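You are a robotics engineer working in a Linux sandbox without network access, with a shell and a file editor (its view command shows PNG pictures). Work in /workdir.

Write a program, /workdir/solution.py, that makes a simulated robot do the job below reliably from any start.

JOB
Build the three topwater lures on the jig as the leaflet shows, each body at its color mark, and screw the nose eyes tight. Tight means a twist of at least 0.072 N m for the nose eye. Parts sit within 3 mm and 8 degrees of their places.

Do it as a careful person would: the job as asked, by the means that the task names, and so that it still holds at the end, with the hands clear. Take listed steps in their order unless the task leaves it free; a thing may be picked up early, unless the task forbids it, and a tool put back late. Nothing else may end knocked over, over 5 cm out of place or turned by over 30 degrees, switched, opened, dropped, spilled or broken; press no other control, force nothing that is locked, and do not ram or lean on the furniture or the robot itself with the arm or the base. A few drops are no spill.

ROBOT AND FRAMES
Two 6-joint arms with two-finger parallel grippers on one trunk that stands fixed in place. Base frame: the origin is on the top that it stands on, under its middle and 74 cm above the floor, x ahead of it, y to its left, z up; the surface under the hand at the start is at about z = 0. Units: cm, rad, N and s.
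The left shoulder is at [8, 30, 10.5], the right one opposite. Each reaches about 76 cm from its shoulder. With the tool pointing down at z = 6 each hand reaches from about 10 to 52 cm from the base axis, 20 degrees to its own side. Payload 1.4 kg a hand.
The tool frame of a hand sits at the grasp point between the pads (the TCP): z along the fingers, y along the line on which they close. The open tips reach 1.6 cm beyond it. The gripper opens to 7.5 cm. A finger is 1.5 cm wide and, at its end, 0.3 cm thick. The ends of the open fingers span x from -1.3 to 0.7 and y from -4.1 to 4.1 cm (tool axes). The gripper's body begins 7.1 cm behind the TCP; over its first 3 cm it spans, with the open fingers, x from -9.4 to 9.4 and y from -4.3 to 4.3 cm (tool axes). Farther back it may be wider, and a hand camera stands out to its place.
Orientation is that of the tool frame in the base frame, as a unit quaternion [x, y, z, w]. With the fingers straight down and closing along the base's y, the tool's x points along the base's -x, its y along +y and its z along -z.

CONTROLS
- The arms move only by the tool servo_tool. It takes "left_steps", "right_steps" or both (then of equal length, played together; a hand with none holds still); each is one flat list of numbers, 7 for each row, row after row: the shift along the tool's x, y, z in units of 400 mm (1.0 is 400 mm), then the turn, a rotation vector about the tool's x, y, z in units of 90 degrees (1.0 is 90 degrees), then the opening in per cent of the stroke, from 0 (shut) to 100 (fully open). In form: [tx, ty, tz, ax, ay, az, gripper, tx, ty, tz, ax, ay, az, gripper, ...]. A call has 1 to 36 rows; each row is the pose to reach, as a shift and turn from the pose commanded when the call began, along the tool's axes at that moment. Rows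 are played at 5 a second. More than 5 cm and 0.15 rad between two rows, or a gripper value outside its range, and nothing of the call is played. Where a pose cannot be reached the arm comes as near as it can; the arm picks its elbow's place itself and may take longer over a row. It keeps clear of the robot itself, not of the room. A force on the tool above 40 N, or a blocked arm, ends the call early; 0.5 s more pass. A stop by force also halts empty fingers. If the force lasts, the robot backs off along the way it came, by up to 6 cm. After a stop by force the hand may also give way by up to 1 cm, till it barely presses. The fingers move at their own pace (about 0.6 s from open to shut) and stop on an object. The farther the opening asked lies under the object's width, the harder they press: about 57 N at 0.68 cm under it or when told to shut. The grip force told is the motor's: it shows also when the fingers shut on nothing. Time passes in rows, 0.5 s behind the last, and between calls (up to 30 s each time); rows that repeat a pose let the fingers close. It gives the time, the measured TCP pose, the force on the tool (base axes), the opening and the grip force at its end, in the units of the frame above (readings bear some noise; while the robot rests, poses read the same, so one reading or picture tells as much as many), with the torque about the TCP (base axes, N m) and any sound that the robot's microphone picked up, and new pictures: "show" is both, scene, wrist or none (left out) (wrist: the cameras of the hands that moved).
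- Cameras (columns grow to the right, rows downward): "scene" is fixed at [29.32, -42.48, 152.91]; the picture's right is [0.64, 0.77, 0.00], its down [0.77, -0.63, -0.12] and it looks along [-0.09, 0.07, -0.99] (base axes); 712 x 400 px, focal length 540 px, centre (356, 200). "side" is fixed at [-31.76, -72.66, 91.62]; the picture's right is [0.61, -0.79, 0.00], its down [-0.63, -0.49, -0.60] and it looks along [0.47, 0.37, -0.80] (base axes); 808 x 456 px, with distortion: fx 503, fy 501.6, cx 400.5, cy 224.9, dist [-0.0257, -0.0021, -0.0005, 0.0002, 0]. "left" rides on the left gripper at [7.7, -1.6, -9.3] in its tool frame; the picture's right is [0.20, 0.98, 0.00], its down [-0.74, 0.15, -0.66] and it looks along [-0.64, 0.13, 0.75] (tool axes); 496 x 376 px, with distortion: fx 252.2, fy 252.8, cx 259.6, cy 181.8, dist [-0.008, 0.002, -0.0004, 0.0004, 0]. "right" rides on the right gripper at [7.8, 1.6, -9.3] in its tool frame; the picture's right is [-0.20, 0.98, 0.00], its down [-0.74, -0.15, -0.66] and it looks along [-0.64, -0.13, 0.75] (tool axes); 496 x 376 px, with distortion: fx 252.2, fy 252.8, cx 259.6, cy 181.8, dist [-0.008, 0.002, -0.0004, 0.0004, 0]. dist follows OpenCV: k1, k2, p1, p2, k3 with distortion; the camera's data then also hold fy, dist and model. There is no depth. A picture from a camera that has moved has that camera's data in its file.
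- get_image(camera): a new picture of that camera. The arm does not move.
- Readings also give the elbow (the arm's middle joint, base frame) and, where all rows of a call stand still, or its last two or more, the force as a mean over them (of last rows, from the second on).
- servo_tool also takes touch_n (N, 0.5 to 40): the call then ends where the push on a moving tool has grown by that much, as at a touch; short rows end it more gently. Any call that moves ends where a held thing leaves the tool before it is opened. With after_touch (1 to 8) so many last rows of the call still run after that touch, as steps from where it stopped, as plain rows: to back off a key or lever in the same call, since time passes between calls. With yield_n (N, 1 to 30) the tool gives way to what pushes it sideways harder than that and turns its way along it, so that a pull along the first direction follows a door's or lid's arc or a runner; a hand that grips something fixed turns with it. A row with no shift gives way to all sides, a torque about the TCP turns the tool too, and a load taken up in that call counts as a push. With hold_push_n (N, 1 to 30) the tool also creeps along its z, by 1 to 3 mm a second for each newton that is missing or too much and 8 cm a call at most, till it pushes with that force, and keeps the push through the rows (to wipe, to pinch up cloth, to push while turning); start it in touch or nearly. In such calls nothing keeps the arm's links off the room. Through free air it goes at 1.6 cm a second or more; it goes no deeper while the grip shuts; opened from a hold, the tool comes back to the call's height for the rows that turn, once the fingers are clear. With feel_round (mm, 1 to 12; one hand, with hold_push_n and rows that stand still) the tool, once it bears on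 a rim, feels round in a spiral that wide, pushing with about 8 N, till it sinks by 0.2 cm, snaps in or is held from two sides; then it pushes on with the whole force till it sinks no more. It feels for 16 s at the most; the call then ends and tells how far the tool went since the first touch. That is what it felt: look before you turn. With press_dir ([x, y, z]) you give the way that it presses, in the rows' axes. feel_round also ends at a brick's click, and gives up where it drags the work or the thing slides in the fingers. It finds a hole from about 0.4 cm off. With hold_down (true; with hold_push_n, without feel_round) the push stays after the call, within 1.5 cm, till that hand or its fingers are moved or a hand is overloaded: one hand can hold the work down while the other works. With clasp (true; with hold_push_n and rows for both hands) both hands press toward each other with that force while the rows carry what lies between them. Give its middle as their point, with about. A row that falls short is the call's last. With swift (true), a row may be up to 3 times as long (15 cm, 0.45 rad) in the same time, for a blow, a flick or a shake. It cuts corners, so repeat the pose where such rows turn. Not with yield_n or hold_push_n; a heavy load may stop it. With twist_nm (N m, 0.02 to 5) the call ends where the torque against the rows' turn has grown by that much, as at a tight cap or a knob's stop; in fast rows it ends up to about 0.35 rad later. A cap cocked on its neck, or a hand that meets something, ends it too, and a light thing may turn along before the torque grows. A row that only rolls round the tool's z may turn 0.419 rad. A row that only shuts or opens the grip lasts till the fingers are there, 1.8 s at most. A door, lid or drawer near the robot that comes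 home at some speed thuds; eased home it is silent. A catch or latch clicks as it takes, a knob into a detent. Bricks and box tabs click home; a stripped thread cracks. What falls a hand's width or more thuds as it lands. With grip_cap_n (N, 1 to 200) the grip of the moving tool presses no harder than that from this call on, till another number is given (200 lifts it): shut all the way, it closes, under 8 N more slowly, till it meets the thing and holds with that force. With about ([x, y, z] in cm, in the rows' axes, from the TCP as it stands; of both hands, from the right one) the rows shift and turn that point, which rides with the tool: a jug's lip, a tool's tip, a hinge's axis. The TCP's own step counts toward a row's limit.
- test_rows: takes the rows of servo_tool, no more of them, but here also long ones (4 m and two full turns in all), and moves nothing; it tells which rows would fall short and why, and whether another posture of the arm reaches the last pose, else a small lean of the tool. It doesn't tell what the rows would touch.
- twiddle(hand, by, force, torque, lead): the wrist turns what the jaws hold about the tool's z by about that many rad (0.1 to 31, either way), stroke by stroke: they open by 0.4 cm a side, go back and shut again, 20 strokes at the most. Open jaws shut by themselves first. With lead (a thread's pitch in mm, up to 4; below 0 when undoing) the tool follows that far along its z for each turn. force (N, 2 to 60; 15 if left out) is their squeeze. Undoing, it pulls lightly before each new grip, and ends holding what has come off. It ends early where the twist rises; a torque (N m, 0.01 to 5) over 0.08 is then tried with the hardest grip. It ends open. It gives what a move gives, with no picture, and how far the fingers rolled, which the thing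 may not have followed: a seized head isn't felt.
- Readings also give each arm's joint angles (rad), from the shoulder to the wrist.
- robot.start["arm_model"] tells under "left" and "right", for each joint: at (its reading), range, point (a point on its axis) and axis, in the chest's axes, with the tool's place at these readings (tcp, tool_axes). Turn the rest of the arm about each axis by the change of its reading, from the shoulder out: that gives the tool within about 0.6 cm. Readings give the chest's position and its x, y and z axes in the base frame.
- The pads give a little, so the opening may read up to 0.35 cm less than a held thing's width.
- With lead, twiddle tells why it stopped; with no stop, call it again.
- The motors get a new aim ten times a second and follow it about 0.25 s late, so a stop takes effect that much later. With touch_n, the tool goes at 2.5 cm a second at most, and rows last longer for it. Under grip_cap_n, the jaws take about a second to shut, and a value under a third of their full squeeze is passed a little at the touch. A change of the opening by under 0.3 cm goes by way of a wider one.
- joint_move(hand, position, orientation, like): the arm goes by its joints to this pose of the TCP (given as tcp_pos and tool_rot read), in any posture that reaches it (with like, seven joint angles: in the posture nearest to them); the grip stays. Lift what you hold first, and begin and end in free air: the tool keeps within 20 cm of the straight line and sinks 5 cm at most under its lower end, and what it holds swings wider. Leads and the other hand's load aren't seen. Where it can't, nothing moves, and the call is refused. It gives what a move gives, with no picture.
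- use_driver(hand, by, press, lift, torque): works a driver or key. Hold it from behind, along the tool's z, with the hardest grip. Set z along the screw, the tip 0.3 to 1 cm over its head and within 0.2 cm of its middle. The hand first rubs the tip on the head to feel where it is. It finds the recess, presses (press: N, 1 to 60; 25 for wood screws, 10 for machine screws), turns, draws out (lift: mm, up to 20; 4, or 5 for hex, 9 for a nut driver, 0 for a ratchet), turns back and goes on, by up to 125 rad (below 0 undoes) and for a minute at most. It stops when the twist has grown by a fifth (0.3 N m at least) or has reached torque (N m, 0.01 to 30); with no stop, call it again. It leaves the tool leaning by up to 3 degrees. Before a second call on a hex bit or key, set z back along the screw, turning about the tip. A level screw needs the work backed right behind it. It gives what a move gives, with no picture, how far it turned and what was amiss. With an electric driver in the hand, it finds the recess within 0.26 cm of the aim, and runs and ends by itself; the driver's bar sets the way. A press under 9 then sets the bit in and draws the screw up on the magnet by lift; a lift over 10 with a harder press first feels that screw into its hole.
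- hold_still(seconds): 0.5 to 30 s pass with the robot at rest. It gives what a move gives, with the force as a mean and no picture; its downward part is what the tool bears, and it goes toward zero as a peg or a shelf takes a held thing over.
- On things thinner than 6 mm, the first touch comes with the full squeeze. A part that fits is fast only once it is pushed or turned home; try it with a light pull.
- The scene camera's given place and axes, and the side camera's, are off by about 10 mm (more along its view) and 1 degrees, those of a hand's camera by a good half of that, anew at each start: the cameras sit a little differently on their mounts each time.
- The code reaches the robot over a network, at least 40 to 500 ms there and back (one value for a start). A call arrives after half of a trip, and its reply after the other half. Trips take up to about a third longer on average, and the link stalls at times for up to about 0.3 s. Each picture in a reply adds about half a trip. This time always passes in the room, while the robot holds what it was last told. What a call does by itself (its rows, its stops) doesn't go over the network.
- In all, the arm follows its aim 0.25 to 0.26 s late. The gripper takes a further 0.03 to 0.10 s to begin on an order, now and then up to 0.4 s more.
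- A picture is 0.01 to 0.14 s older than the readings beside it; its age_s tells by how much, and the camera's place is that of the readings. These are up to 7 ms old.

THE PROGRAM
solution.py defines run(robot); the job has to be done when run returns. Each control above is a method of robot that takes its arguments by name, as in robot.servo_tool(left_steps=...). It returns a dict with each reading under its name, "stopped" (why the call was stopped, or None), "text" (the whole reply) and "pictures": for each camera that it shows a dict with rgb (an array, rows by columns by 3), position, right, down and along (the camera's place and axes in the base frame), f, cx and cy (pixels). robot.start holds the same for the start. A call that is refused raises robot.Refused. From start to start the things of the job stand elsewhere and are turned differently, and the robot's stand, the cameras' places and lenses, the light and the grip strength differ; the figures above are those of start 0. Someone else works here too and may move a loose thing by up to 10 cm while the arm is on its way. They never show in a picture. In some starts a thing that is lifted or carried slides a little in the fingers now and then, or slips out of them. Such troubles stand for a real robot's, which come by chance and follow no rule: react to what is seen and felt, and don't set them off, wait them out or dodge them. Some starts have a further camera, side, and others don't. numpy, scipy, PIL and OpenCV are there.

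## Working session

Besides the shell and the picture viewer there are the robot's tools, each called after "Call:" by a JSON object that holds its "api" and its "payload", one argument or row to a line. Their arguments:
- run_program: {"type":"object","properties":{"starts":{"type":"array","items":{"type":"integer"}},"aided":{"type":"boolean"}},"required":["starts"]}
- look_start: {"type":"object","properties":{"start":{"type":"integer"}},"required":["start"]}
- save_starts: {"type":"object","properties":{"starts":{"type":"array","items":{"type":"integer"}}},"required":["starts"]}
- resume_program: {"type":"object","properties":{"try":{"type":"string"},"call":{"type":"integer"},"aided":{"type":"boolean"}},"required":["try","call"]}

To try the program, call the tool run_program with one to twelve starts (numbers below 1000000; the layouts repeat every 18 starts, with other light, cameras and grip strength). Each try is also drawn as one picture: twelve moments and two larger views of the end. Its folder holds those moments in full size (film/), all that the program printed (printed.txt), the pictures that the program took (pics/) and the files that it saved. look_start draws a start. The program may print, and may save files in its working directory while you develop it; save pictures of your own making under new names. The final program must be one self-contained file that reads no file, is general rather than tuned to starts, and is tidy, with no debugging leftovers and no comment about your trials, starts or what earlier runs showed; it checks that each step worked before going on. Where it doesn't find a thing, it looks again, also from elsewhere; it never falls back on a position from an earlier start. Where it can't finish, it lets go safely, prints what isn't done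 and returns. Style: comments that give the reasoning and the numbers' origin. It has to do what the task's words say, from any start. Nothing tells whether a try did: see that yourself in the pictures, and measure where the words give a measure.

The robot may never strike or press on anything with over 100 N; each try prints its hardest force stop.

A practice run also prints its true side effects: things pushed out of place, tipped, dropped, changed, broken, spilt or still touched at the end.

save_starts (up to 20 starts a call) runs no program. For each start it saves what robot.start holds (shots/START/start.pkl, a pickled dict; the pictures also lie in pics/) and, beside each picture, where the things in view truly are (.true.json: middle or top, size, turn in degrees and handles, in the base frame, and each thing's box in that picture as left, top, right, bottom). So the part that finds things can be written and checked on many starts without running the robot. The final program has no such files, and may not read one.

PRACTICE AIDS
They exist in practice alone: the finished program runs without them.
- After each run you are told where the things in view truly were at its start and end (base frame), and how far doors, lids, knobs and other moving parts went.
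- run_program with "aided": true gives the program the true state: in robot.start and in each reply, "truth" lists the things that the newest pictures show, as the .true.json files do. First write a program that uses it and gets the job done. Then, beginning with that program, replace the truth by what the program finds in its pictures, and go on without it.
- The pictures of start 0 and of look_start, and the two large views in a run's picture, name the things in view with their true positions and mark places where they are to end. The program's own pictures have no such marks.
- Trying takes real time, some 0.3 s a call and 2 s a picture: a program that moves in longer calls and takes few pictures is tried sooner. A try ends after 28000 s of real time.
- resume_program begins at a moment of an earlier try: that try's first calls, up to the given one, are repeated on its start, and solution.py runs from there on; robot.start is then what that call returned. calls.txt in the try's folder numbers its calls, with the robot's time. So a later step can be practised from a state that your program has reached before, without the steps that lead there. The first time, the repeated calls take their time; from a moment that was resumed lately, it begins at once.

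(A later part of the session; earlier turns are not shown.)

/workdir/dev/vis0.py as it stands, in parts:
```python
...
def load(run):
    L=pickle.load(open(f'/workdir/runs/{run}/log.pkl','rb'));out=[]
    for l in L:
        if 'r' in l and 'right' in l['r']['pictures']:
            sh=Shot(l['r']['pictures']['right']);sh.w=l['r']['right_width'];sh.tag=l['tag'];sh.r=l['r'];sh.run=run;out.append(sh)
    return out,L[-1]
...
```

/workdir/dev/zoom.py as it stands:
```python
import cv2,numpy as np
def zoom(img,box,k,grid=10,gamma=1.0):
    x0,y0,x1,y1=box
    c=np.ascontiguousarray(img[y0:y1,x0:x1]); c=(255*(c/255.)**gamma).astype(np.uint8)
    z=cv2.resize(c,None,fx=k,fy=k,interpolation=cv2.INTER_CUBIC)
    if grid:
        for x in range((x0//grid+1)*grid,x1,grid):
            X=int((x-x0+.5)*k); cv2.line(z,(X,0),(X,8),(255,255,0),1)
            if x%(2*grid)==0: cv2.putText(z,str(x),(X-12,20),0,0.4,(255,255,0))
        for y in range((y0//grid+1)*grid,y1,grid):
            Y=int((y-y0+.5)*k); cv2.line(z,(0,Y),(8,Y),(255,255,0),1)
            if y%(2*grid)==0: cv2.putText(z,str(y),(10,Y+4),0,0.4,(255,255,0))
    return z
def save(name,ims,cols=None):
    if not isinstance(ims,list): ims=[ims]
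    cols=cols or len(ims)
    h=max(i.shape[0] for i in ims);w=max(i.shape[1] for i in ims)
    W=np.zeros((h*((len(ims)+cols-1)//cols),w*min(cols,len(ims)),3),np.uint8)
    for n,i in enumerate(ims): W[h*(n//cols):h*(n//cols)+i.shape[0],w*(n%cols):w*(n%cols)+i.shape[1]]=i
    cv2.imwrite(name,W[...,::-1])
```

```bash
cd /workdir; ls -la --time-style=full-iso runs/016*/log.txt; cut -c1-200 runs/016_start0/log.txt | head -150
```

```text
-rw-r--r-- 1 agent agent  9699 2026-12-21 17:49:09.408158991 +0000 runs/016_start0/log.txt
-rw-r--r-- 1 agent agent  3588 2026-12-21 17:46:15.412152994 +0000 runs/016_start13/log.txt
-rw-r--r-- 1 agent agent 12207 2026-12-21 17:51:43.248164293 +0000 runs/016_start3/log.txt
[0] above tall (np.float64(11.714294757582808), array([20.5  , -6.5  ,  4.398]))
[0] above small (np.float64(11.726924131039627), array([ 18.7  , -66.5  ,   4.634]))
[0] above jig (np.float64(8.40331446450499), array([ 19.8  , -35.   ,   4.791]))
[2] block jig 121/140 px 27.4 surprise 5.6 d [-0.994  0.282  0.029  0.008  0.015  0.165]
[3] block small 191/218 px 11.7 surprise 1.2 d [ 0.718 -0.428 -0.423  0.003 -0.006 -0.02 ]
[4] block tall 276/308 px 10.9 surprise 0.5 d [ 0.239 -0.391 -0.039  0.005 -0.004 -0.004]
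[4] time 28.0
[4] grasp shaft brass 1.03 [10.  2. 21.]
[5] block tall 91/94 px 3.7 surprise 1.1 d [ 0.076 -0.083 -0.079  0.004 -0.002  0.001]
[6] block tall 109/113 px 2.1 surprise 0.6 d [-0.073  0.006  0.02  -0.001  0.001  0.001]
[9] fine 1 [ 0.056 -0.018 -0.025] [ 0.002 -0.002 -0.003]
[11] get_image None ['taken']
[11] block tall 104/112 px 0.6 surprise 13.4 d [-0.064 -0.046  0.018 -0.    -0.001  0.004]
[11] held gripped shaft w 0.2 (array([-0.21,  0.26,  0.  ]), 'yaw', -1, 'tilt', 0)
[12] held lifted shaft w 0.2 (array([-0.18,  0.24, -0.03]), 'yaw', -1, 'tilt', 0)
[13] block jig 168/168 px 2.7 surprise 2.2 d [-0.078  0.078  0.077 -0.001 -0.001 -0.005]
[13] held carried shaft w 0.2 (array([ 0.04, -0.04, -0.08]), 'yaw', -1, 'tilt', 1)
[14] block jig 176/176 px 0.9 surprise 2.1 d [-0.026 -0.022 -0.007 -0.001  0.001  0.003]
[19] fine 3 [ 0.066  0.042 -0.056] [ 0.001 -0.    -0.003]
[20] poke [0.018 0.    3.232]
[21] home [-0.049 -0.031  2.21 ]
[22] time 59.6
[22] grasp eye brass 1.17 [  3. -64. -19.]
[23] block small 186/216 px 1.5 surprise 0.7 d [ 0.051  0.035  0.014 -0.    -0.002 -0.002]
[24] block small 177/210 px 0.9 surprise 2.9 d [-0.029  0.056 -0.019 -0.002 -0.002 -0.001]
[29] fine 2 [ 0.074 -0.062  0.049] [-0.002  0.001  0.001]
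[31] get_image None ['taken']
[31] block small 159/196 px 0.6 surprise 0.7 d [ 0.017 -0.01  -0.006  0.001 -0.001 -0.   ]
[31] held gripped eye w 1.19 None
[32] held lifted eye w 1.19 None
[33] block jig 112/131 px 1.3 surprise 2.1 d [-0.009  0.079 -0.053 -0.003  0.001 -0.   ]
[33] held carried eye w 1.19 None
[34]   down 0.6 [-0.014 -0.041 14.576] [-5.0, 1.3, -5.8]
[39] fine 3 [-0.104  0.128 -0.153] [0.004 0.004 0.006]
[39]   down 0.3 [-0.129 -0.102 14.347] [3.7, -2.0, 4.3]
[40]   down 0.0 [ 0.043  0.019 14.141] [2.2, -1.1, 2.3]
[41]   down -0.3 [-0.058 -0.018 13.818] [4.4, -0.1, 4.2]
[42]   down -0.6 [-0.031 -0.112 13.798] [3.0, 0.6, 4.9]
[43]   down -0.9 [-0.03  -0.081 13.779] [1.8, 0.2, 8.5]
[43] lower False
[43] mid [ 0.789 80.   ]
[44] first t 96.8 [ 0.014 -0.025 13.777] w 1.19 19.3 [3.8, -0.7, 6.4] [-0.03, 0.03, 0.08] lag [ 1. -3. 18.  3. 11. 16.]
[46]  open t 98.9 [-0.067  0.049 13.698] w 2.39 0.0 [0.7, -0.9, -0.7] [-0.01, -0.08, 0.04] lag [  1.   6. -12.  10.  13.   8.]
[48] grip 8 t 106.8 [-0.056 -0.062 13.747] w 1.25 8.6 [1.3, -0.8, 1.5] [-0.03, -0.06, 0.0] lag [ -2.  -4.   5.   9. -10.  -9.]
[49]   turn t 109.5 [ 0.056 -0.007 13.696] w 1.24 8.3 [-1.9, 0.6, 3.4] [0.08, 0.06, 0.06] lag [ -5.  15.  -5. -12.   5.  14.]
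[50]   turn t 112.1 [-0.014  0.083 13.673] w 1.24 8.2 [4.1, -0.3, 3.3] [-0.01, 0.0, 0.1] lag [ -4. -10.  19.   3.  10.   9.]
[51]   turn t 114.7 [-0.007 -0.004 13.668] w 1.24 8.8 [3.6, -0.6, 4.5] [0.03, -0.12, 0.08] lag [-2. -2. 13.  7. 10. 16.]
[53]  open t 116.9 [-0.011  0.116 13.688] w 2.44 0.1 [-2.5, 0.4, -2.5] [0.01, -0.05, 0.05] lag [ -2.   3. -10.  10.   7.   2.]
[55] grip 8 t 125.3 [ 0.024 -0.215 13.765] w 1.22 7.7 [1.2, -1.7, 1.6] [-0.01, -0.08, 0.0] lag [  2.   2.   2.   7. -11.  -4.]
[56]   turn t 127.9 [-0.028  0.033 13.731] w 1.21 6.8 [-4.3, 2.1, -2.2] [0.01, -0.05, 0.05] lag [ -4.   4.  -7. -10.  10.  11.]
[57]   turn t 130.5 [-0.127 -0.06  13.721] w 1.2 6.3 [4.0, -1.8, 3.0] [0.05, -0.06, 0.1] lag [-6. -5.  7.  8. 11.  8.]
[58]   turn t 133.0 [ 0.023 -0.028 13.699] w 1.2 5.7 [3.1, -0.7, 2.9] [-0.09, -0.01, 0.08] lag [ 1. -8.  8.  9. 10. 11.]
[60]  open t 135.3 [-0.023  0.07  13.728] w 2.4 0.0 [-0.8, -0.4, -1.8] [0.02, -0.07, 0.06] lag [  2.  -7. -11.  11.  11.   6.]
[62] grip 8 t 143.0 [-0.043 -0.009 13.733] w 1.24 8.3 [1.5, -0.6, 1.0] [0.01, -0.02, -0.02] lag [-1. -6.  6. 10. -9. -3.]
[63]   turn t 145.6 [ 0.006  0.043 13.722] w 1.24 8.0 [-2.3, 0.6, -1.0] [0.06, 0.04, 0.07] lag [-4.  4. -7. -9.  8. 11.]
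[64]   turn t 148.3 [-0.004 -0.023 13.712] w 1.24 8.2 [5.6, -0.7, 3.7] [-0.07, -0.06, 0.09] lag [-2. -7.  8.  9.  9.  6.]
[65]   turn t 150.8 [ 0.027  0.005 13.686] w 1.24 8.4 [3.3, -0.4, 2.5] [0.02, -0.11, 0.09] lag [-8. -8.  8. 11.  2.  6.]
[67]  open t 153.0 [-0.026 -0.052 13.737] w 2.49 0.1 [-0.5, 0.6, -1.8] [-0.06, -0.05, 0.01] lag [ -4.  -5. -12.  10.  -6.   2.]
[69] grip 8 t 161.0 [ 0.005 -0.125 13.726] w 1.31 6.9 [2.8, -0.3, 2.2] [-0.03, 0.0, -0.01] lag [ 2. -1.  3.  9. -9.  2.]
[70]   turn t 163.6 [-0.005  0.004 13.682] w 1.3 6.7 [-1.5, 0.7, -1.5] [0.02, 0.06, 0.06] lag [ -4.   6. -10.  -8.   8.  11.]
[71]   turn t 166.2 [-0.03   0.044 13.692] w 1.3 6.2 [1.9, -1.2, 0.8] [0.03, -0.1, 0.06] lag [ -8. -12.  10.   9.   7.   8.]
[72]   turn t 168.7 [ 0.026 -0.046 13.656] w 1.3 6.5 [2.7, 0.5, -0.3] [0.02, -0.14, 0.07] lag [-5. -8.  7. 10.  4. 10.]
[74]  open t 170.9 [-0.002  0.085 13.709] w 2.42 0.0 [0.8, -0.5, -1.3] [-0.05, -0.06, 0.02] lag [ -2.  -5. -13.  15.  -5.   6.]
[76] grip 8 t 179.2 [-0.069 -0.037 13.736] w 1.43 7.2 [1.9, 0.0, 1.3] [-0.01, -0.04, 0.01] lag [ -3.  -5.   6.   9. -10.  -6.]
[77]   turn t 181.9 [ 0.084  0.011 13.731] w 1.42 6.8 [-2.4, -0.1, -1.0] [0.05, 0.08, 0.12] lag [  2.   4.  -7. -10.  10.  15.]
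[78]   turn t 184.4 [ 0.021  0.066 13.712] w 1.42 6.6 [2.0, 0.2, 0.9] [-0.01, -0.06, 0.1] lag [  1. -13.  12.   9.  13.  11.]
[79]   turn t 187.0 [ 0.081 -0.013 13.679] w 1.42 6.8 [4.6, -1.3, 5.2] [0.02, 0.01, 0.02] lag [-1. -9.  8. 12.  7. 15.]
[81]  open t 189.1 [-0.028  0.038 13.717] w 2.42 0.1 [0.7, -1.1, -1.7] [0.03, -0.05, -0.01] lag [ -2.  -6. -11.  13.   1.   3.]
[83] grip 8 t 197.5 [-0.074 -0.045 13.734] w 1.42 7.0 [2.1, -0.6, 3.4] [-0.02, -0.02, 0.01] lag [-2. -5.  6.  9. -8. -4.]
[84]   turn t 200.2 [ 0.002  0.018 13.7  ] w 1.41 6.7 [-2.7, 1.3, -1.9] [0.03, 0.07, 0.07] lag [ -2.   3.  -7. -10.  10.   9.]
[85]   turn t 202.7 [ 0.015  0.001 13.662] w 1.41 7.0 [3.9, -0.3, 2.8] [0.02, -0.02, 0.05] lag [ -2. -12.   9.   9.   9.  10.]
[86]   turn t 205.3 [ 0.09   0.01  13.664] w 1.41 6.9 [2.8, 1.0, 2.9] [-0.02, -0.1, 0.06] lag [ -2. -14.  11.  10.   6.  14.]
[88]  open t 207.5 [-0.134 -0.015 13.758] w 2.38 0.1 [0.6, -0.1, 0.4] [-0.04, -0.05, 0.0] lag [-1. -9.  2. 10. -7.  1.]
[90] grip 8 t 215.0 [-0.011 -0.05  13.739] w 1.36 6.2 [0.7, -0.4, 2.0] [-0.04, -0.03, 0.02] lag [ -0.  -7.   7.   8. -10.  -3.]
[91]   turn t 217.6 [ 0.093  0.036 13.674] w 1.28 6.3 [-5.0, 1.9, -2.5] [-0.03, 0.0, 0.04] lag [ -3.   7. -11.  -5.   5.  12.]
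[92]   turn t 220.1 [ 0.041 -0.004 13.642] w 1.27 6.3 [0.9, 2.0, -0.4] [0.08, -0.08, 0.07] lag [-3. -9.  6. 12.  7. 10.]
[93]   turn t 222.7 [ 0.049  0.067 13.645] w 1.27 6.2 [3.0, -1.4, 2.3] [0.04, -0.1, 0.06] lag [-10. -12.   9.  11.   1.   1.]
[95]  open t 225.1 [ 0.103  0.065 13.797] w 2.36 0.0 [0.3, 0.6, -0.9] [-0.08, -0.02, -0.02] lag [ -2. -12.  -9.  14.  -6.  -6.]
[97] grip 8 t 232.8 [ 0.008 -0.125 13.738] w 1.21 7.5 [0.3, -1.1, -0.1] [-0.04, -0.02, -0.08] lag [  1.  -5.   5.   8. -11.  -8.]
[98]   turn t 235.5 [-0.033  0.049 13.702] w 1.2 7.3 [-1.4, 1.6, -0.8] [0.0, -0.03, 0.07] lag [-7.  3. -8. -9.  6.  3.]
[99]   turn t 238.1 [-0.067  0.052 13.722] w 1.2 7.4 [5.9, -0.5, 4.7] [0.03, 0.01, 0.11] lag [ -7. -13.  12.   6.   9.   6.]
[100]   turn t 240.7 [ 0.073  0.061 13.67 ] w 1.2 6.9 [4.4, -0.8, 4.9] [-0.02, -0.07, 0.1] lag [-3. -9.  8. 14.  7. 11.]
[102]  open t 242.9 [-0.042  0.007 13.697] w 2.37 0.1 [-0.8, -0.5, -2.3] [0.04, -0.08, 0.03] lag [ -6.  -6. -12.  14.   2.  -1.]
[104] grip 8 t 250.6 [-0.012 -0.031 13.651] w 1.24 9.1 [2.1, -1.2, 2.3] [-0.02, -0.04, 0.0] lag [ 1. -5.  2. 13. -9. -3.]
[105]   turn t 253.2 [ 0.028 -0.031 13.662] w 1.24 9.4 [-3.4, 1.6, -3.9] [0.07, 0.05, 0.12] lag [ -4.   6. -11.  -8.   6.   9.]
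[106]   turn t 255.7 [ 0.006  0.111 13.662] w 1.22 7.5 [2.9, -0.8, 1.7] [-0.02, -0.13, 0.1] lag [ -5. -16.  12.  10.   9.   9.]
[107]   turn t 258.2 [ 0.112 -0.023 13.637] w 1.24 9.8 [3.4, 0.1, 2.0] [0.05, -0.07, 0.14] lag [ -1. -14.  10.  11.   5.  23.]
[109]  open t 260.4 [-0.042  0.059 13.708] w 2.39 0.1 [-0.5, -0.2, -3.5] [-0.06, -0.05, 0.02] lag [  1. -16. -11.  14.  -6.  13.]
[111] grip 12 t 268.8 [-0.1   -0.056 13.654] w 1.45 7.9 [1.4, -1.2, 2.5] [-0.01, -0.02, 0.03] lag [-3. -6.  3. 11. -8. -6.]
[112]   turn t 271.4 [ 0.01  0.05 13.57] w 1.28 8.4 [-1.5, 0.7, -0.7] [0.03, 0.1, 0.06] lag [ -0.   2. -12.  -5.  12.  12.]
[113]   turn t 274.0 [ 0.074  0.157 13.553] w 1.22 11.0 [3.6, -0.4, 2.2] [0.03, -0.1, 0.12] lag [ -5. -14.   7.  17.   7.  12.]
[114] servo_tool stopped in row 7 (right hand): the held thing left the tool; the commanded pose is now the measured one ['stopped in row 7 (right hand): the held thing left the tool; the commanded po
[114] 153, in screw
    turn(a, b, z - (0.3 if n < 1 else 0.05), look=b == cuts[-1]); tell('  turn')
    ~~~~^^^^^^^^^^^^^^^^^^^^^^^^^^^^^^^^^^^^^^^^^^^^^^^^^^^^^^^^
  File "solution.py", line 1143, in turn
    arm.trace([tool(z, x) for x in np.linspace(a, b, int(abs(b - a) / 0.12) + 2)], **k)
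    ~~~~~~~~~^^^^^^^^^^^^^^^^^^^^^^^^^^^^^^^^^^^^^^^^^^^^^^^^^^^^^^^^^^^^^^^^^^^^^^^^^^
  File "solution.py", line 634, in trace
    self.play(aims, **options)
    ~~~~~~~~~^^^^^^^^^^^^^^^^^
  File "solution.py", line 581, in play
    raise Stuck(reply["stopped"] or "the arm fell short")
<run_path>.Stuck: stopped in row 7 (right hand): the held thing left the tool; the commanded pose is now the measured one
```

```bash
cd /workdir; cut -c1-170 runs/016_start3/log.txt | grep -v "open t\|block" | sed -n '4,130p' | sed 's/lag .*\( [-0-9]*\.\]\)/lag\1/'; cut -c1-200 runs/016_start13/log.txt | head -50
```

```text
[4] time 29.1
[4] grasp shaft brass 1.06 [10. 22. 10.]
[8] fine 0 [0.029 0.062 0.026] [ 0.    -0.    -0.002]
[10] get_image None ['taken']
[10] held gripped shaft w 0.18 (array([1.  , 0.55, 0.  ]), 'yaw', 0, 'tilt', 0)
[11] held lifted shaft w 0.18 (array([ 0.98,  0.59, -0.1 ]), 'yaw', 0, 'tilt', 1)
[12] held carried shaft w 0.18 (array([ 0.02, -0.06, -0.06]), 'yaw', -1, 'tilt', 1)
[18] fine 3 [ 0.06  -0.076  0.027] [ 0.001 -0.003 -0.   ]
[19] poke [ 0.008 -0.045  3.259]
[20] home [-0.031 -0.031  2.203]
[21] time 63.1
[21] grasp eye brass 1.17 [  0. -69. -21.]
[28] fine 2 [ 0.004 -0.064 -0.082] [ 0.001 -0.002 -0.001]
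[30] get_image None ['taken']
[30] held gripped eye w 1.22 None
[31] held lifted eye w 1.22 None
[32] held carried eye w 1.22 None
[33]   down 0.6 [-0.035 -0.077 14.826] [-3.1, 1.0, -3.2]
[34] fine 0 [ 0.04  -0.034  0.004] [-0.004  0.     0.003]
[34]   down 0.3 [ 0.033  0.041 14.504] [1.9, -0.6, 2.6]
[35]   down 0.0 [-0.06  -0.085 14.219] [1.9, -0.7, 2.4]
[36]   down -0.3 [ 0.029  0.001 13.836] [1.7, -0.4, 1.5]
[37]   down -0.6 [-0.036  0.02  13.788] [-1.3, 0.2, 3.7]
[38]   down -0.9 [ 0.029 -0.02  13.808] [2.5, 0.5, 9.9]
[38] lower False
[38] mid [-0.004 90.   ]
[39] first t 100.0 [-0.129 -0.064 13.779] w 1.22 18.8 [2.0, -0.1, 5.1] [-0.04, 0.07, 0.08] lag 12.]
[43] grip 8 t 111.5 [ 0.011 -0.235 13.739] w 1.23 7.2 [0.3, 0.0, -0.2] [0.01, -0.05, -0.02] lag 6279.]
[44]   turn t 114.6 [ 0.16  -0.136 13.67 ] w 1.19 6.1 [-1.9, 1.5, 0.4] [-0.02, 0.04, 0.12] lag 8.]
[45]   turn t 117.5 [-0.083 -0.14  13.676] w 1.19 5.7 [1.2, -0.1, 2.1] [-0.08, -0.03, 0.1] lag 10.]
[46]   turn t 120.5 [-0.13  -0.065 13.665] w 1.19 6.0 [1.7, 0.4, 2.8] [-0.07, -0.05, 0.08] lag 10.]
[50] grip 8 t 132.2 [ 0.025 -0.149 13.757] w 1.2 6.7 [0.8, 0.4, 0.9] [0.01, -0.04, -0.01] lag 6282.]
[51]   turn t 135.2 [ 0.059 -0.103 13.745] w 1.2 7.4 [-0.4, 1.2, 0.1] [-0.01, 0.08, 0.11] lag 5.]
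[52]   turn t 138.4 [-0.074 -0.174 13.747] w 1.2 6.6 [-1.2, 0.6, 1.2] [-0.03, -0.08, 0.12] lag 7.]
[53]   turn t 141.3 [ 0.002 -0.075 13.73 ] w 1.2 6.7 [1.7, -1.7, 3.3] [-0.04, 0.04, 0.09] lag 15.]
[57] grip 8 t 152.7 [ 0.061 -0.243 13.801] w 1.23 6.2 [0.6, -0.8, 0.2] [0.01, -0.03, -0.01] lag 6280.]
[58]   turn t 155.8 [ 0.118 -0.077 13.77 ] w 1.23 6.3 [1.4, -0.7, 1.7] [0.05, 0.08, 0.09] lag 7.]
[59]   turn t 158.7 [-0.063 -0.141 13.777] w 1.23 6.1 [2.2, -0.2, 2.9] [-0.1, -0.02, 0.05] lag 14.]
[60]   turn t 161.7 [-0.111 -0.054 13.771] w 1.23 6.2 [2.7, -0.5, 2.8] [-0.03, -0.07, 0.08] lag 4.]
[64] grip 8 t 172.9 [ 0.038 -0.116 13.761] w 1.22 6.2 [1.1, -1.2, 1.7] [-0.02, -0.05, -0.05] lag 6283.]
[65]   turn t 175.9 [ 0.06  -0.085 13.748] w 1.22 5.9 [-3.1, 0.8, -0.2] [0.07, 0.01, 0.11] lag 6.]
[66]   turn t 179.0 [-0.034 -0.132 13.745] w 1.22 5.9 [4.0, -2.8, 4.4] [0.03, -0.02, 0.09] lag 10.]
[67]   turn t 181.9 [-0.099 -0.125 13.72 ] w 1.22 6.3 [2.3, -2.2, 3.3] [0.09, -0.02, 0.09] lag 9.]
[71] grip 8 t 193.9 [-0.131 -0.095 13.746] w 1.2 7.3 [1.6, -0.1, 0.7] [0.05, 0.01, 0.01] lag 6281.]
[72]   turn t 197.1 [ 0.006  0.111 13.701] w 1.2 7.2 [-0.3, 1.2, -0.4] [-0.03, 0.0, 0.09] lag 9.]
[73]   turn t 200.0 [ 0.044 -0.029 13.713] w 1.2 7.5 [2.5, -0.9, 2.9] [0.04, -0.06, 0.08] lag 6.]
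[74]   turn t 203.0 [ 0.009 -0.148 13.724] w 1.2 7.0 [2.6, -1.8, 0.3] [0.03, -0.05, 0.07] lag 7.]
[78] grip 8 t 214.4 [-0.152 -0.112 13.775] w 1.24 6.9 [0.5, -1.0, 1.4] [0.03, -0.06, -0.03] lag 6278.]
[79]   turn t 217.4 [ 0.005  0.023 13.759] w 1.24 6.4 [-3.0, 1.5, -3.1] [-0.01, 0.03, 0.08] lag 7.]
[80]   turn t 220.4 [ 0.019 -0.12  13.785] w 1.24 6.3 [1.9, 0.5, 1.5] [-0.08, -0.01, 0.08] lag 14.]
[81]   turn t 223.2 [-0.054 -0.016 13.77 ] w 1.24 6.0 [2.7, -1.3, 1.9] [-0.02, -0.08, 0.06] lag 10.]
[85] grip 8 t 234.6 [-0.041 -0.171 13.75 ] w 1.24 5.5 [1.5, 0.0, 1.4] [0.04, -0.06, -0.03] lag 6277.]
[86]   turn t 237.7 [ 0.057 -0.014 13.728] w 1.24 6.0 [-2.2, 1.9, -0.9] [-0.05, 0.06, 0.11] lag 10.]
[87]   turn t 240.6 [-0.038 -0.042 13.738] w 1.23 6.0 [3.2, -0.8, 0.9] [-0.06, -0.02, 0.03] lag 9.]
[88]   turn t 243.6 [-0.031 -0.022 13.743] w 1.23 6.3 [2.6, -1.7, 0.4] [-0.01, -0.12, 0.07] lag 4.]
[92] grip 8 t 255.5 [-0.204 -0.143 13.722] w 1.23 6.9 [0.7, -0.1, 1.1] [0.05, -0.03, -0.04] lag 6272.]
[93]   turn t 258.5 [ 0.026  0.024 13.695] w 1.23 6.7 [-2.3, 2.2, -0.1] [0.05, 0.06, 0.07] lag 8.]
[94]   turn t 261.5 [ 0.081 -0.083 13.738] w 1.22 5.1 [0.5, 1.6, 0.6] [-0.09, -0.08, 0.01] lag 12.]
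[95]   turn t 264.5 [-0.049 -0.044 13.7  ] w 1.3 9.6 [3.5, -3.2, 1.9] [0.02, 0.01, 0.2] lag 19.]
[99] grip 8 t 275.6 [-0.077 -0.092 13.788] w 1.32 12.3 [1.7, 1.7, 1.1] [0.05, -0.06, -0.04] lag 6282.]
[100]   turn t 278.8 [ 0.159  0.008 13.707] w 1.33 4.8 [1.4, -0.6, 0.8] [0.1, 0.12, 0.08] lag 9.]
[101]   turn t 281.7 [ 0.006 -0.038 13.715] w 1.28 5.5 [3.7, -1.0, 2.9] [-0.08, -0.02, 0.1] lag 15.]
[102]   turn t 284.6 [-0.011 -0.151 13.719] w 1.29 6.7 [0.2, 1.9, -1.0] [-0.1, -0.02, 0.1] lag 19.]
[106] grip 12 t 296.0 [-0.117 -0.136 13.749] w 1.34 11.2 [0.7, -0.1, 0.2] [0.01, -0.04, -0.04] lag 6278.]
[107]   turn t 299.1 [ 0.043 -0.157 13.729] w 1.33 11.3 [-2.8, 1.7, 0.6] [0.04, 0.11, 0.1] lag 10.]
[108]   turn t 302.5 [-0.02  -0.177 13.731] w 1.23 11.2 [1.8, -0.2, 1.0] [-0.04, -0.03, 0.15] lag 13.]
[109]   turn t 305.6 [-0.016 -0.145 13.708] w 1.27 13.1 [-0.7, 0.1, -1.7] [0.03, -0.11, 0.25] lag 21.]
[113] grip 16 t 317.0 [-0.108 -0.12  13.797] w 1.32 15.8 [1.6, -0.3, 2.1] [0.02, -0.02, -0.03] lag 6279.]
[114]   turn t 320.1 [ 0.088 -0.292 13.782] w 1.29 14.5 [-2.7, 1.3, 0.4] [0.06, 0.06, 0.07] lag 16.]
[115]   turn t 322.9 [-0.044 -0.254 13.758] w 1.2 17.2 [3.2, -0.8, 2.5] [-0.03, -0.02, 0.15] lag 16.]
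[116]   turn t 325.8 [-0.032 -0.058 13.743] w 1.27 19.3 [1.0, 1.3, 0.3] [-0.06, -0.08, 0.28] lag 25.]
[120] grip 24 t 337.4 [-0.148 -0.121 13.719] w 1.28 22.0 [0.6, -0.8, -0.3] [0.02, -0.02, -0.01] lag 6285.]
[121]   turn t 340.4 [-0.016 -0.227 13.728] w 1.27 21.3 [-2.4, 0.8, 1.0] [0.09, -0.01, 0.14] lag 16.]
[122]   turn t 343.3 [ 0.003 -0.208 13.736] w 1.21 23.1 [3.1, -1.2, 1.5] [0.01, -0.02, 0.18] lag 25.]
[123]   turn t 346.3 [ 0.028 -0.129 13.725] w 1.24 24.9 [2.3, -1.5, 0.9] [-0.03, -0.11, 0.34] lag 31.]
[127] grip 32 t 357.1 [-0.161 -0.159 13.762] w 1.29 33.3 [1.6, -0.3, 0.8] [0.07, 0.04, -0.02] lag 6278.]
[128]   turn t 360.2 [ 0.001 -0.208 13.74 ] w 1.25 29.7 [-3.7, 1.1, -0.7] [-0.01, 0.03, 0.2] lag 23.]
[129]   turn t 363.1 [-0.057 -0.198 13.786] w 1.17 31.8 [1.9, 0.0, 1.1] [0.0, -0.05, 0.24] lag 28.]
[130]   turn t 366.1 [-0.047 -0.133 13.751] w 1.24 33.5 [-0.5, -2.6, 1.4] [-0.05, -0.09, 0.36] lag 37.]
[134] grip 45 t 377.0 [-0.114 -0.173 13.751] w 1.29 40.8 [0.4, -1.2, -0.8] [0.04, -0.03, -0.06] lag 6283.]
[135]   turn t 380.1 [ 0.049 -0.283 13.737] w 1.29 40.8 [-3.1, 0.9, 0.4] [0.03, 0.0, 0.25] lag 33.]
[136]   turn t 383.0 [-0.023 -0.157 13.754] w 1.17 36.6 [2.4, -0.6, 1.7] [0.02, -0.04, 0.29] lag 25.]
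[137]   turn t 385.9 [-0.007 -0.102 13.741] w 1.21 37.5 [3.0, -2.9, 2.6] [0.04, 0.0, 0.41] lag 44.]
[141] grip 57 t 396.4 [ 0.013 -0.115 13.814] w 1.26 56.2 [1.6, -0.4, 1.3] [0.02, -0.01, -0.02] lag 6278.]
[142]   turn t 399.4 [ 0.102 -0.336 13.799] w 1.26 56.5 [-3.6, 1.4, -0.1] [-0.01, 0.02, 0.29] lag 32.]
[143]   turn t 402.4 [-0.05  -0.276 13.8  ] w 1.16 55.8 [1.3, 0.3, 0.4] [-0.01, 0.03, 0.54] lag 51.]
[144]   turn t 405.3 [-0.024 -0.078 13.796] w 1.15 56.4 [2.6, 0.5, 1.3] [-0.05, 0.01, 0.39] lag 49.]
[0] above tall (np.float64(11.735960656859508), array([21.8  , -9.2  ,  4.913]))
[0] above small (np.float64(11.870623082181632), array([ 22.5  , -65.   ,   4.817]))
[0] above jig (np.float64(8.63756827999362), array([ 26.5 , -36.  ,   4.73]))
[2] block jig 172/183 px 24.4 surprise 0.8 d [ 1.044  0.866  0.01  -0.005  0.006  0.044]
[3] block small 201/227 px 11.8 surprise 1.0 d [ 0.391  0.207 -0.22   0.007  0.001  0.006]
[4] block tall 302/339 px 10.9 surprise 1.8 d [ 0.186 -0.578  0.065  0.012  0.001 -0.004]
[4] time 26.9
[4] grasp shaft brass 1.07 [10. 11. -0.]
[5] block tall 83/83 px 4.3 surprise 1.1 d [-0.043 -0.024 -0.006  0.003 -0.006 -0.001]
[6] block tall 88/90 px 2.4 surprise 3.5 d [-0.144 -0.05   0.053 -0.     0.005  0.003]
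[10] fine 2 [-0.045 -0.064 -0.037] [-0.003  0.002  0.002]
[12] get_image None ['taken']
[12] block tall 83/90 px 0.6 surprise 3.6 d [ 0.034  0.038 -0.023  0.001  0.    -0.001]
[12] held gripped shaft w 0.18 (array([-0.39,  0.11, -0.  ]), 'yaw', 1, 'tilt', 0)
[13] held lifted shaft w 0.18 (array([-0.35,  0.12,  0.11]), 'yaw', 1, 'tilt', 0)
[14] block jig 148/161 px 2.2 surprise 2.5 d [-0.133  0.075  0.073 -0.002  0.    -0.003]
[14] held carried shaft w 0.18 (array([ 0.02, -0.04, -0.02]), 'yaw', 0, 'tilt', 1)
[15] block jig 152/170 px 0.9 surprise 1.0 d [-0.016 -0.006  0.027 -0.001  0.002  0.001]
[18] fine 2 [-0.011  0.016 -0.01 ] [ 0.001  0.001 -0.002]
[19] poke [-0.004  0.074  3.521]
[20] twist [-0.071  0.302  3.526]
[21] block jig 154/171 px 0.3 surprise 0.6 d [-0.014 -0.007  0.001  0.     0.001  0.   ]
[26] fine 3 [ 0.072  0.016 -0.063] [ 0.003 -0.     0.   ]
[27] poke [-0.073 -0.026  3.518]
[28] twist [-0.115  0.145  3.495]
[29] block jig 151/171 px 0.3 surprise 1.2 d [-0.004 -0.007 -0.007  0.    -0.     0.001]
[34] fine 3 [0.129 0.044 0.039] [ 0.003 -0.002 -0.001]
[35] poke [0.072 0.063 3.531]
[36] twist [-0.044  0.232  3.496]
[37] block jig 161/171 px 0.3 surprise 4.3 d [ 0.012 -0.025  0.008  0.001  0.001  0.001]
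[42] fine 3 [-0.036  0.115 -0.035] [ 0.004  0.003 -0.004]
[43] poke [ 0.07  -0.013  3.506]
[44] twist [-0.082  0.309  3.482]
[45] block jig 143/171 px 0.3 surprise 0.2 d [ 0.003 -0.002  0.006  0.     0.     0.   ]
[50] fine 3 [-0.004 -0.085 -0.029] [-0.005  0.003  0.001]
[51] poke [-0.043 -0.088  3.471]
[52] twist [-0.115  0.015  3.473]
[53] block jig 147/169 px 0.3 surprise 1.0 d [-0.013  0.002 -0.007 -0.    -0.    -0.   ]
[58] fine 3 [-0.004 -0.021  0.01 ] [-0.     0.001 -0.005]
[59] poke [-0.058  0.124  3.481]
[60] twist [-0.141  0.207  3.474]
[61] block jig 154/171 px 0.3 surprise 4.4 d [-0.005  0.012  0.029 -0.001  0.    -0.   ]
[66] fine 3 [-0.114 -0.085 -0.084] [-0.006  0.005  0.   ]
[67] poke [ 0.031 -0.061  3.516]
[68] twist [-0.05  -0.06   3.486]
[69] block jig 155/172 px 0.3 surprise 2.9 d [-0.01   0.009 -0.019 -0.     0.    -0.001]
[72] fine 2 [-0.032  0.03   0.017] [-0.002 -0.004 -0.002]
[73] poke [-0.042 -0.034  3.473]
[74] twist [-0.086 -0.013  3.464]
[74] Traceback (most recent call last):
```

```bash
cd /workdir; python3 dev/view.py 016_start0 8 2 215,85,315,215 44n 48n 51n 55n 58n 62n 65n 69n 72n 76n 79n 83n 86n 90n 93n 97n 100n 104n 107n 111n 114n
```

```text
(no output)
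```

View /workdir/pics/a.png

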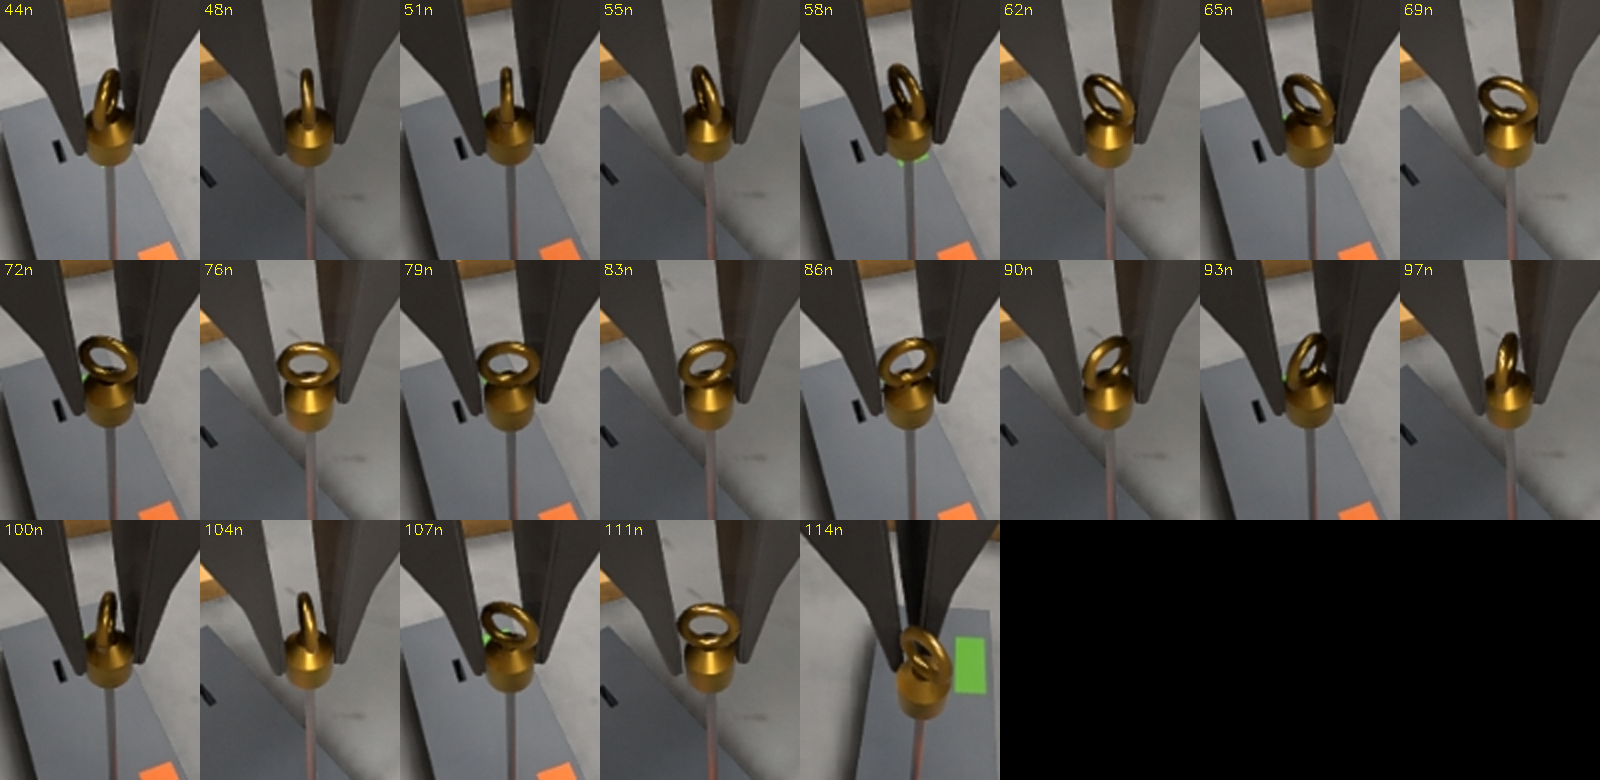

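```bash
cd /workdir
ls runs/016_start0/pics | head -8; ls runs/016_start0/pics | wc -l; head -8 runs/016_start0/calls.txt | cut -c1-200; du -sh runs; df -h /workdir | tail -1; free -m; python3 - <<'E'
import pickle
L=pickle.load(open('runs/016_start0/log.pkl','rb'))
for e in L:
    if e[0]=='servo_tool' and e[1] in (5,114): print(e[3]['text']); print(e[3].keys())
E
```

```text
000_left.json
000_left.png
000_right.json
000_right.png
000_scene.json
000_scene.png
000_side.json
000_side.png
78
1 13.3 s joint_move
2 16.1 s servo_tool
3 20.6 s servo_tool
4 28.0 s servo_tool
5 33.0 s servo_tool
6 36.0 s servo_tool
7 37.1 s servo_tool
8 38.0 s servo_tool
473M	runs
/dev/vda        252G  2.1G   80G   3% /
               total        used        free      shared  buff/cache   available
Mem:            3987         337        3586          13         282        3649
Swap:              0           0           0
time: 33.0
left_tcp_pos: [39.83, 29.45, 11.8]
left_tool_rot: [-0.002, 1.0, -0.006, -0.001]
left_force: [0.2, -0.3, -0.8]
left_moment: [-0.01, -0.02, 0.0]
left_width: 7.49
left_grip_force: 0.1
left_joint angles: [0.009, 0.433, 0.0, 1.325, 1.388, 1.559, 0.012]
left_elbow: [19.11, 30.0, 34.51]
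right_tcp_pos: [26.08, -15.24, 17.09]
right_tool_rot: [0.029, 0.997, 0.004, 0.066]
right_force: [4.0, 0.7, 2.8]
right_moment: [0.02, 0.1, 0.02]
right_width: 2.4
right_grip_force: 0.1
right_joint angles: [0.576, -0.044, 0.0, 1.67, 1.4, 1.641, 0.632]
right_elbow: [6.88, -29.83, 36.88]
right joints allow a turn about the tool's z of: [1.396, -2.967]
chest position: [-0.0, 0.01, 10.5]
chest axes: [[1.0, 0.0, 0.0], [0.0, 1.0, 0.0], [0.0, 0.0, 1.0]]
dict_keys(['stopped', 'text', 'time', 'left_tcp_pos', 'left_tool_rot', 'left_force', 'left_moment', 'left_width', 'left_grip_force', 'left_joint angles', 'left_elbow', 'right_tcp_pos', 'right_tool_rot', 'right_force', 'right_moment', 'right_width', 'right_grip_force', 'right_joint angles', 'right_elbow', "right joints allow a turn about the tool's z of", 'chest position', 'chest axes', 'truth', 'pictures'])
time: 276.1
left_tcp_pos: [39.83, 29.46, 11.81]
left_tool_rot: [-0.002, 1.0, -0.006, -0.001]
left_force: [0.1, 0.5, 0.4]
left_moment: [-0.02, 0.01, 0.03]
left_width: 7.49
left_grip_force: 0.1
left_joint angles: [0.009, 0.433, 0.0, 1.325, 1.386, 1.559, 0.012]
left_elbow: [19.11, 30.0, 34.51]
right_tcp_pos: [22.06, -35.32, 15.42]
right_tool_rot: [0.635, 0.772, -0.026, 0.007]
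right_force: [-2.7, 0.9, -2.6]
right_moment: [-0.1, -0.03, -0.07]
right_width: 0.37
right_grip_force: 0.1
right_joint angles: [-0.473, -0.29, 0.0, 1.95, 1.48, 1.625, 0.904]
right_elbow: [1.23, -27.43, 35.75]
right joints allow a turn about the tool's z of: [0.873, -2.967]
chest position: [-0.0, 0.01, 10.5]
chest axes: [[1.0, 0.0, 0.0], [0.0, 1.0, 0.0], [0.0, 0.0, 1.0]]
stopped in row 7 (right hand): the held thing left the tool; the commanded pose is now the measured one
dict_keys(['stopped', 'text', 'time', 'left_tcp_pos', 'left_tool_rot', 'left_force', 'left_moment', 'left_width', 'left_grip_force', 'left_joint angles', 'left_elbow', 'right_tcp_pos', 'right_tool_rot', 'right_force', 'right_moment', 'right_width', 'right_grip_force', 'right_joint angles', 'right_elbow', "right joints allow a turn about the tool's z of", 'chest position', 'chest axes', 'stopped in row 7 (right hand)', 'truth', 'pictures'])
```

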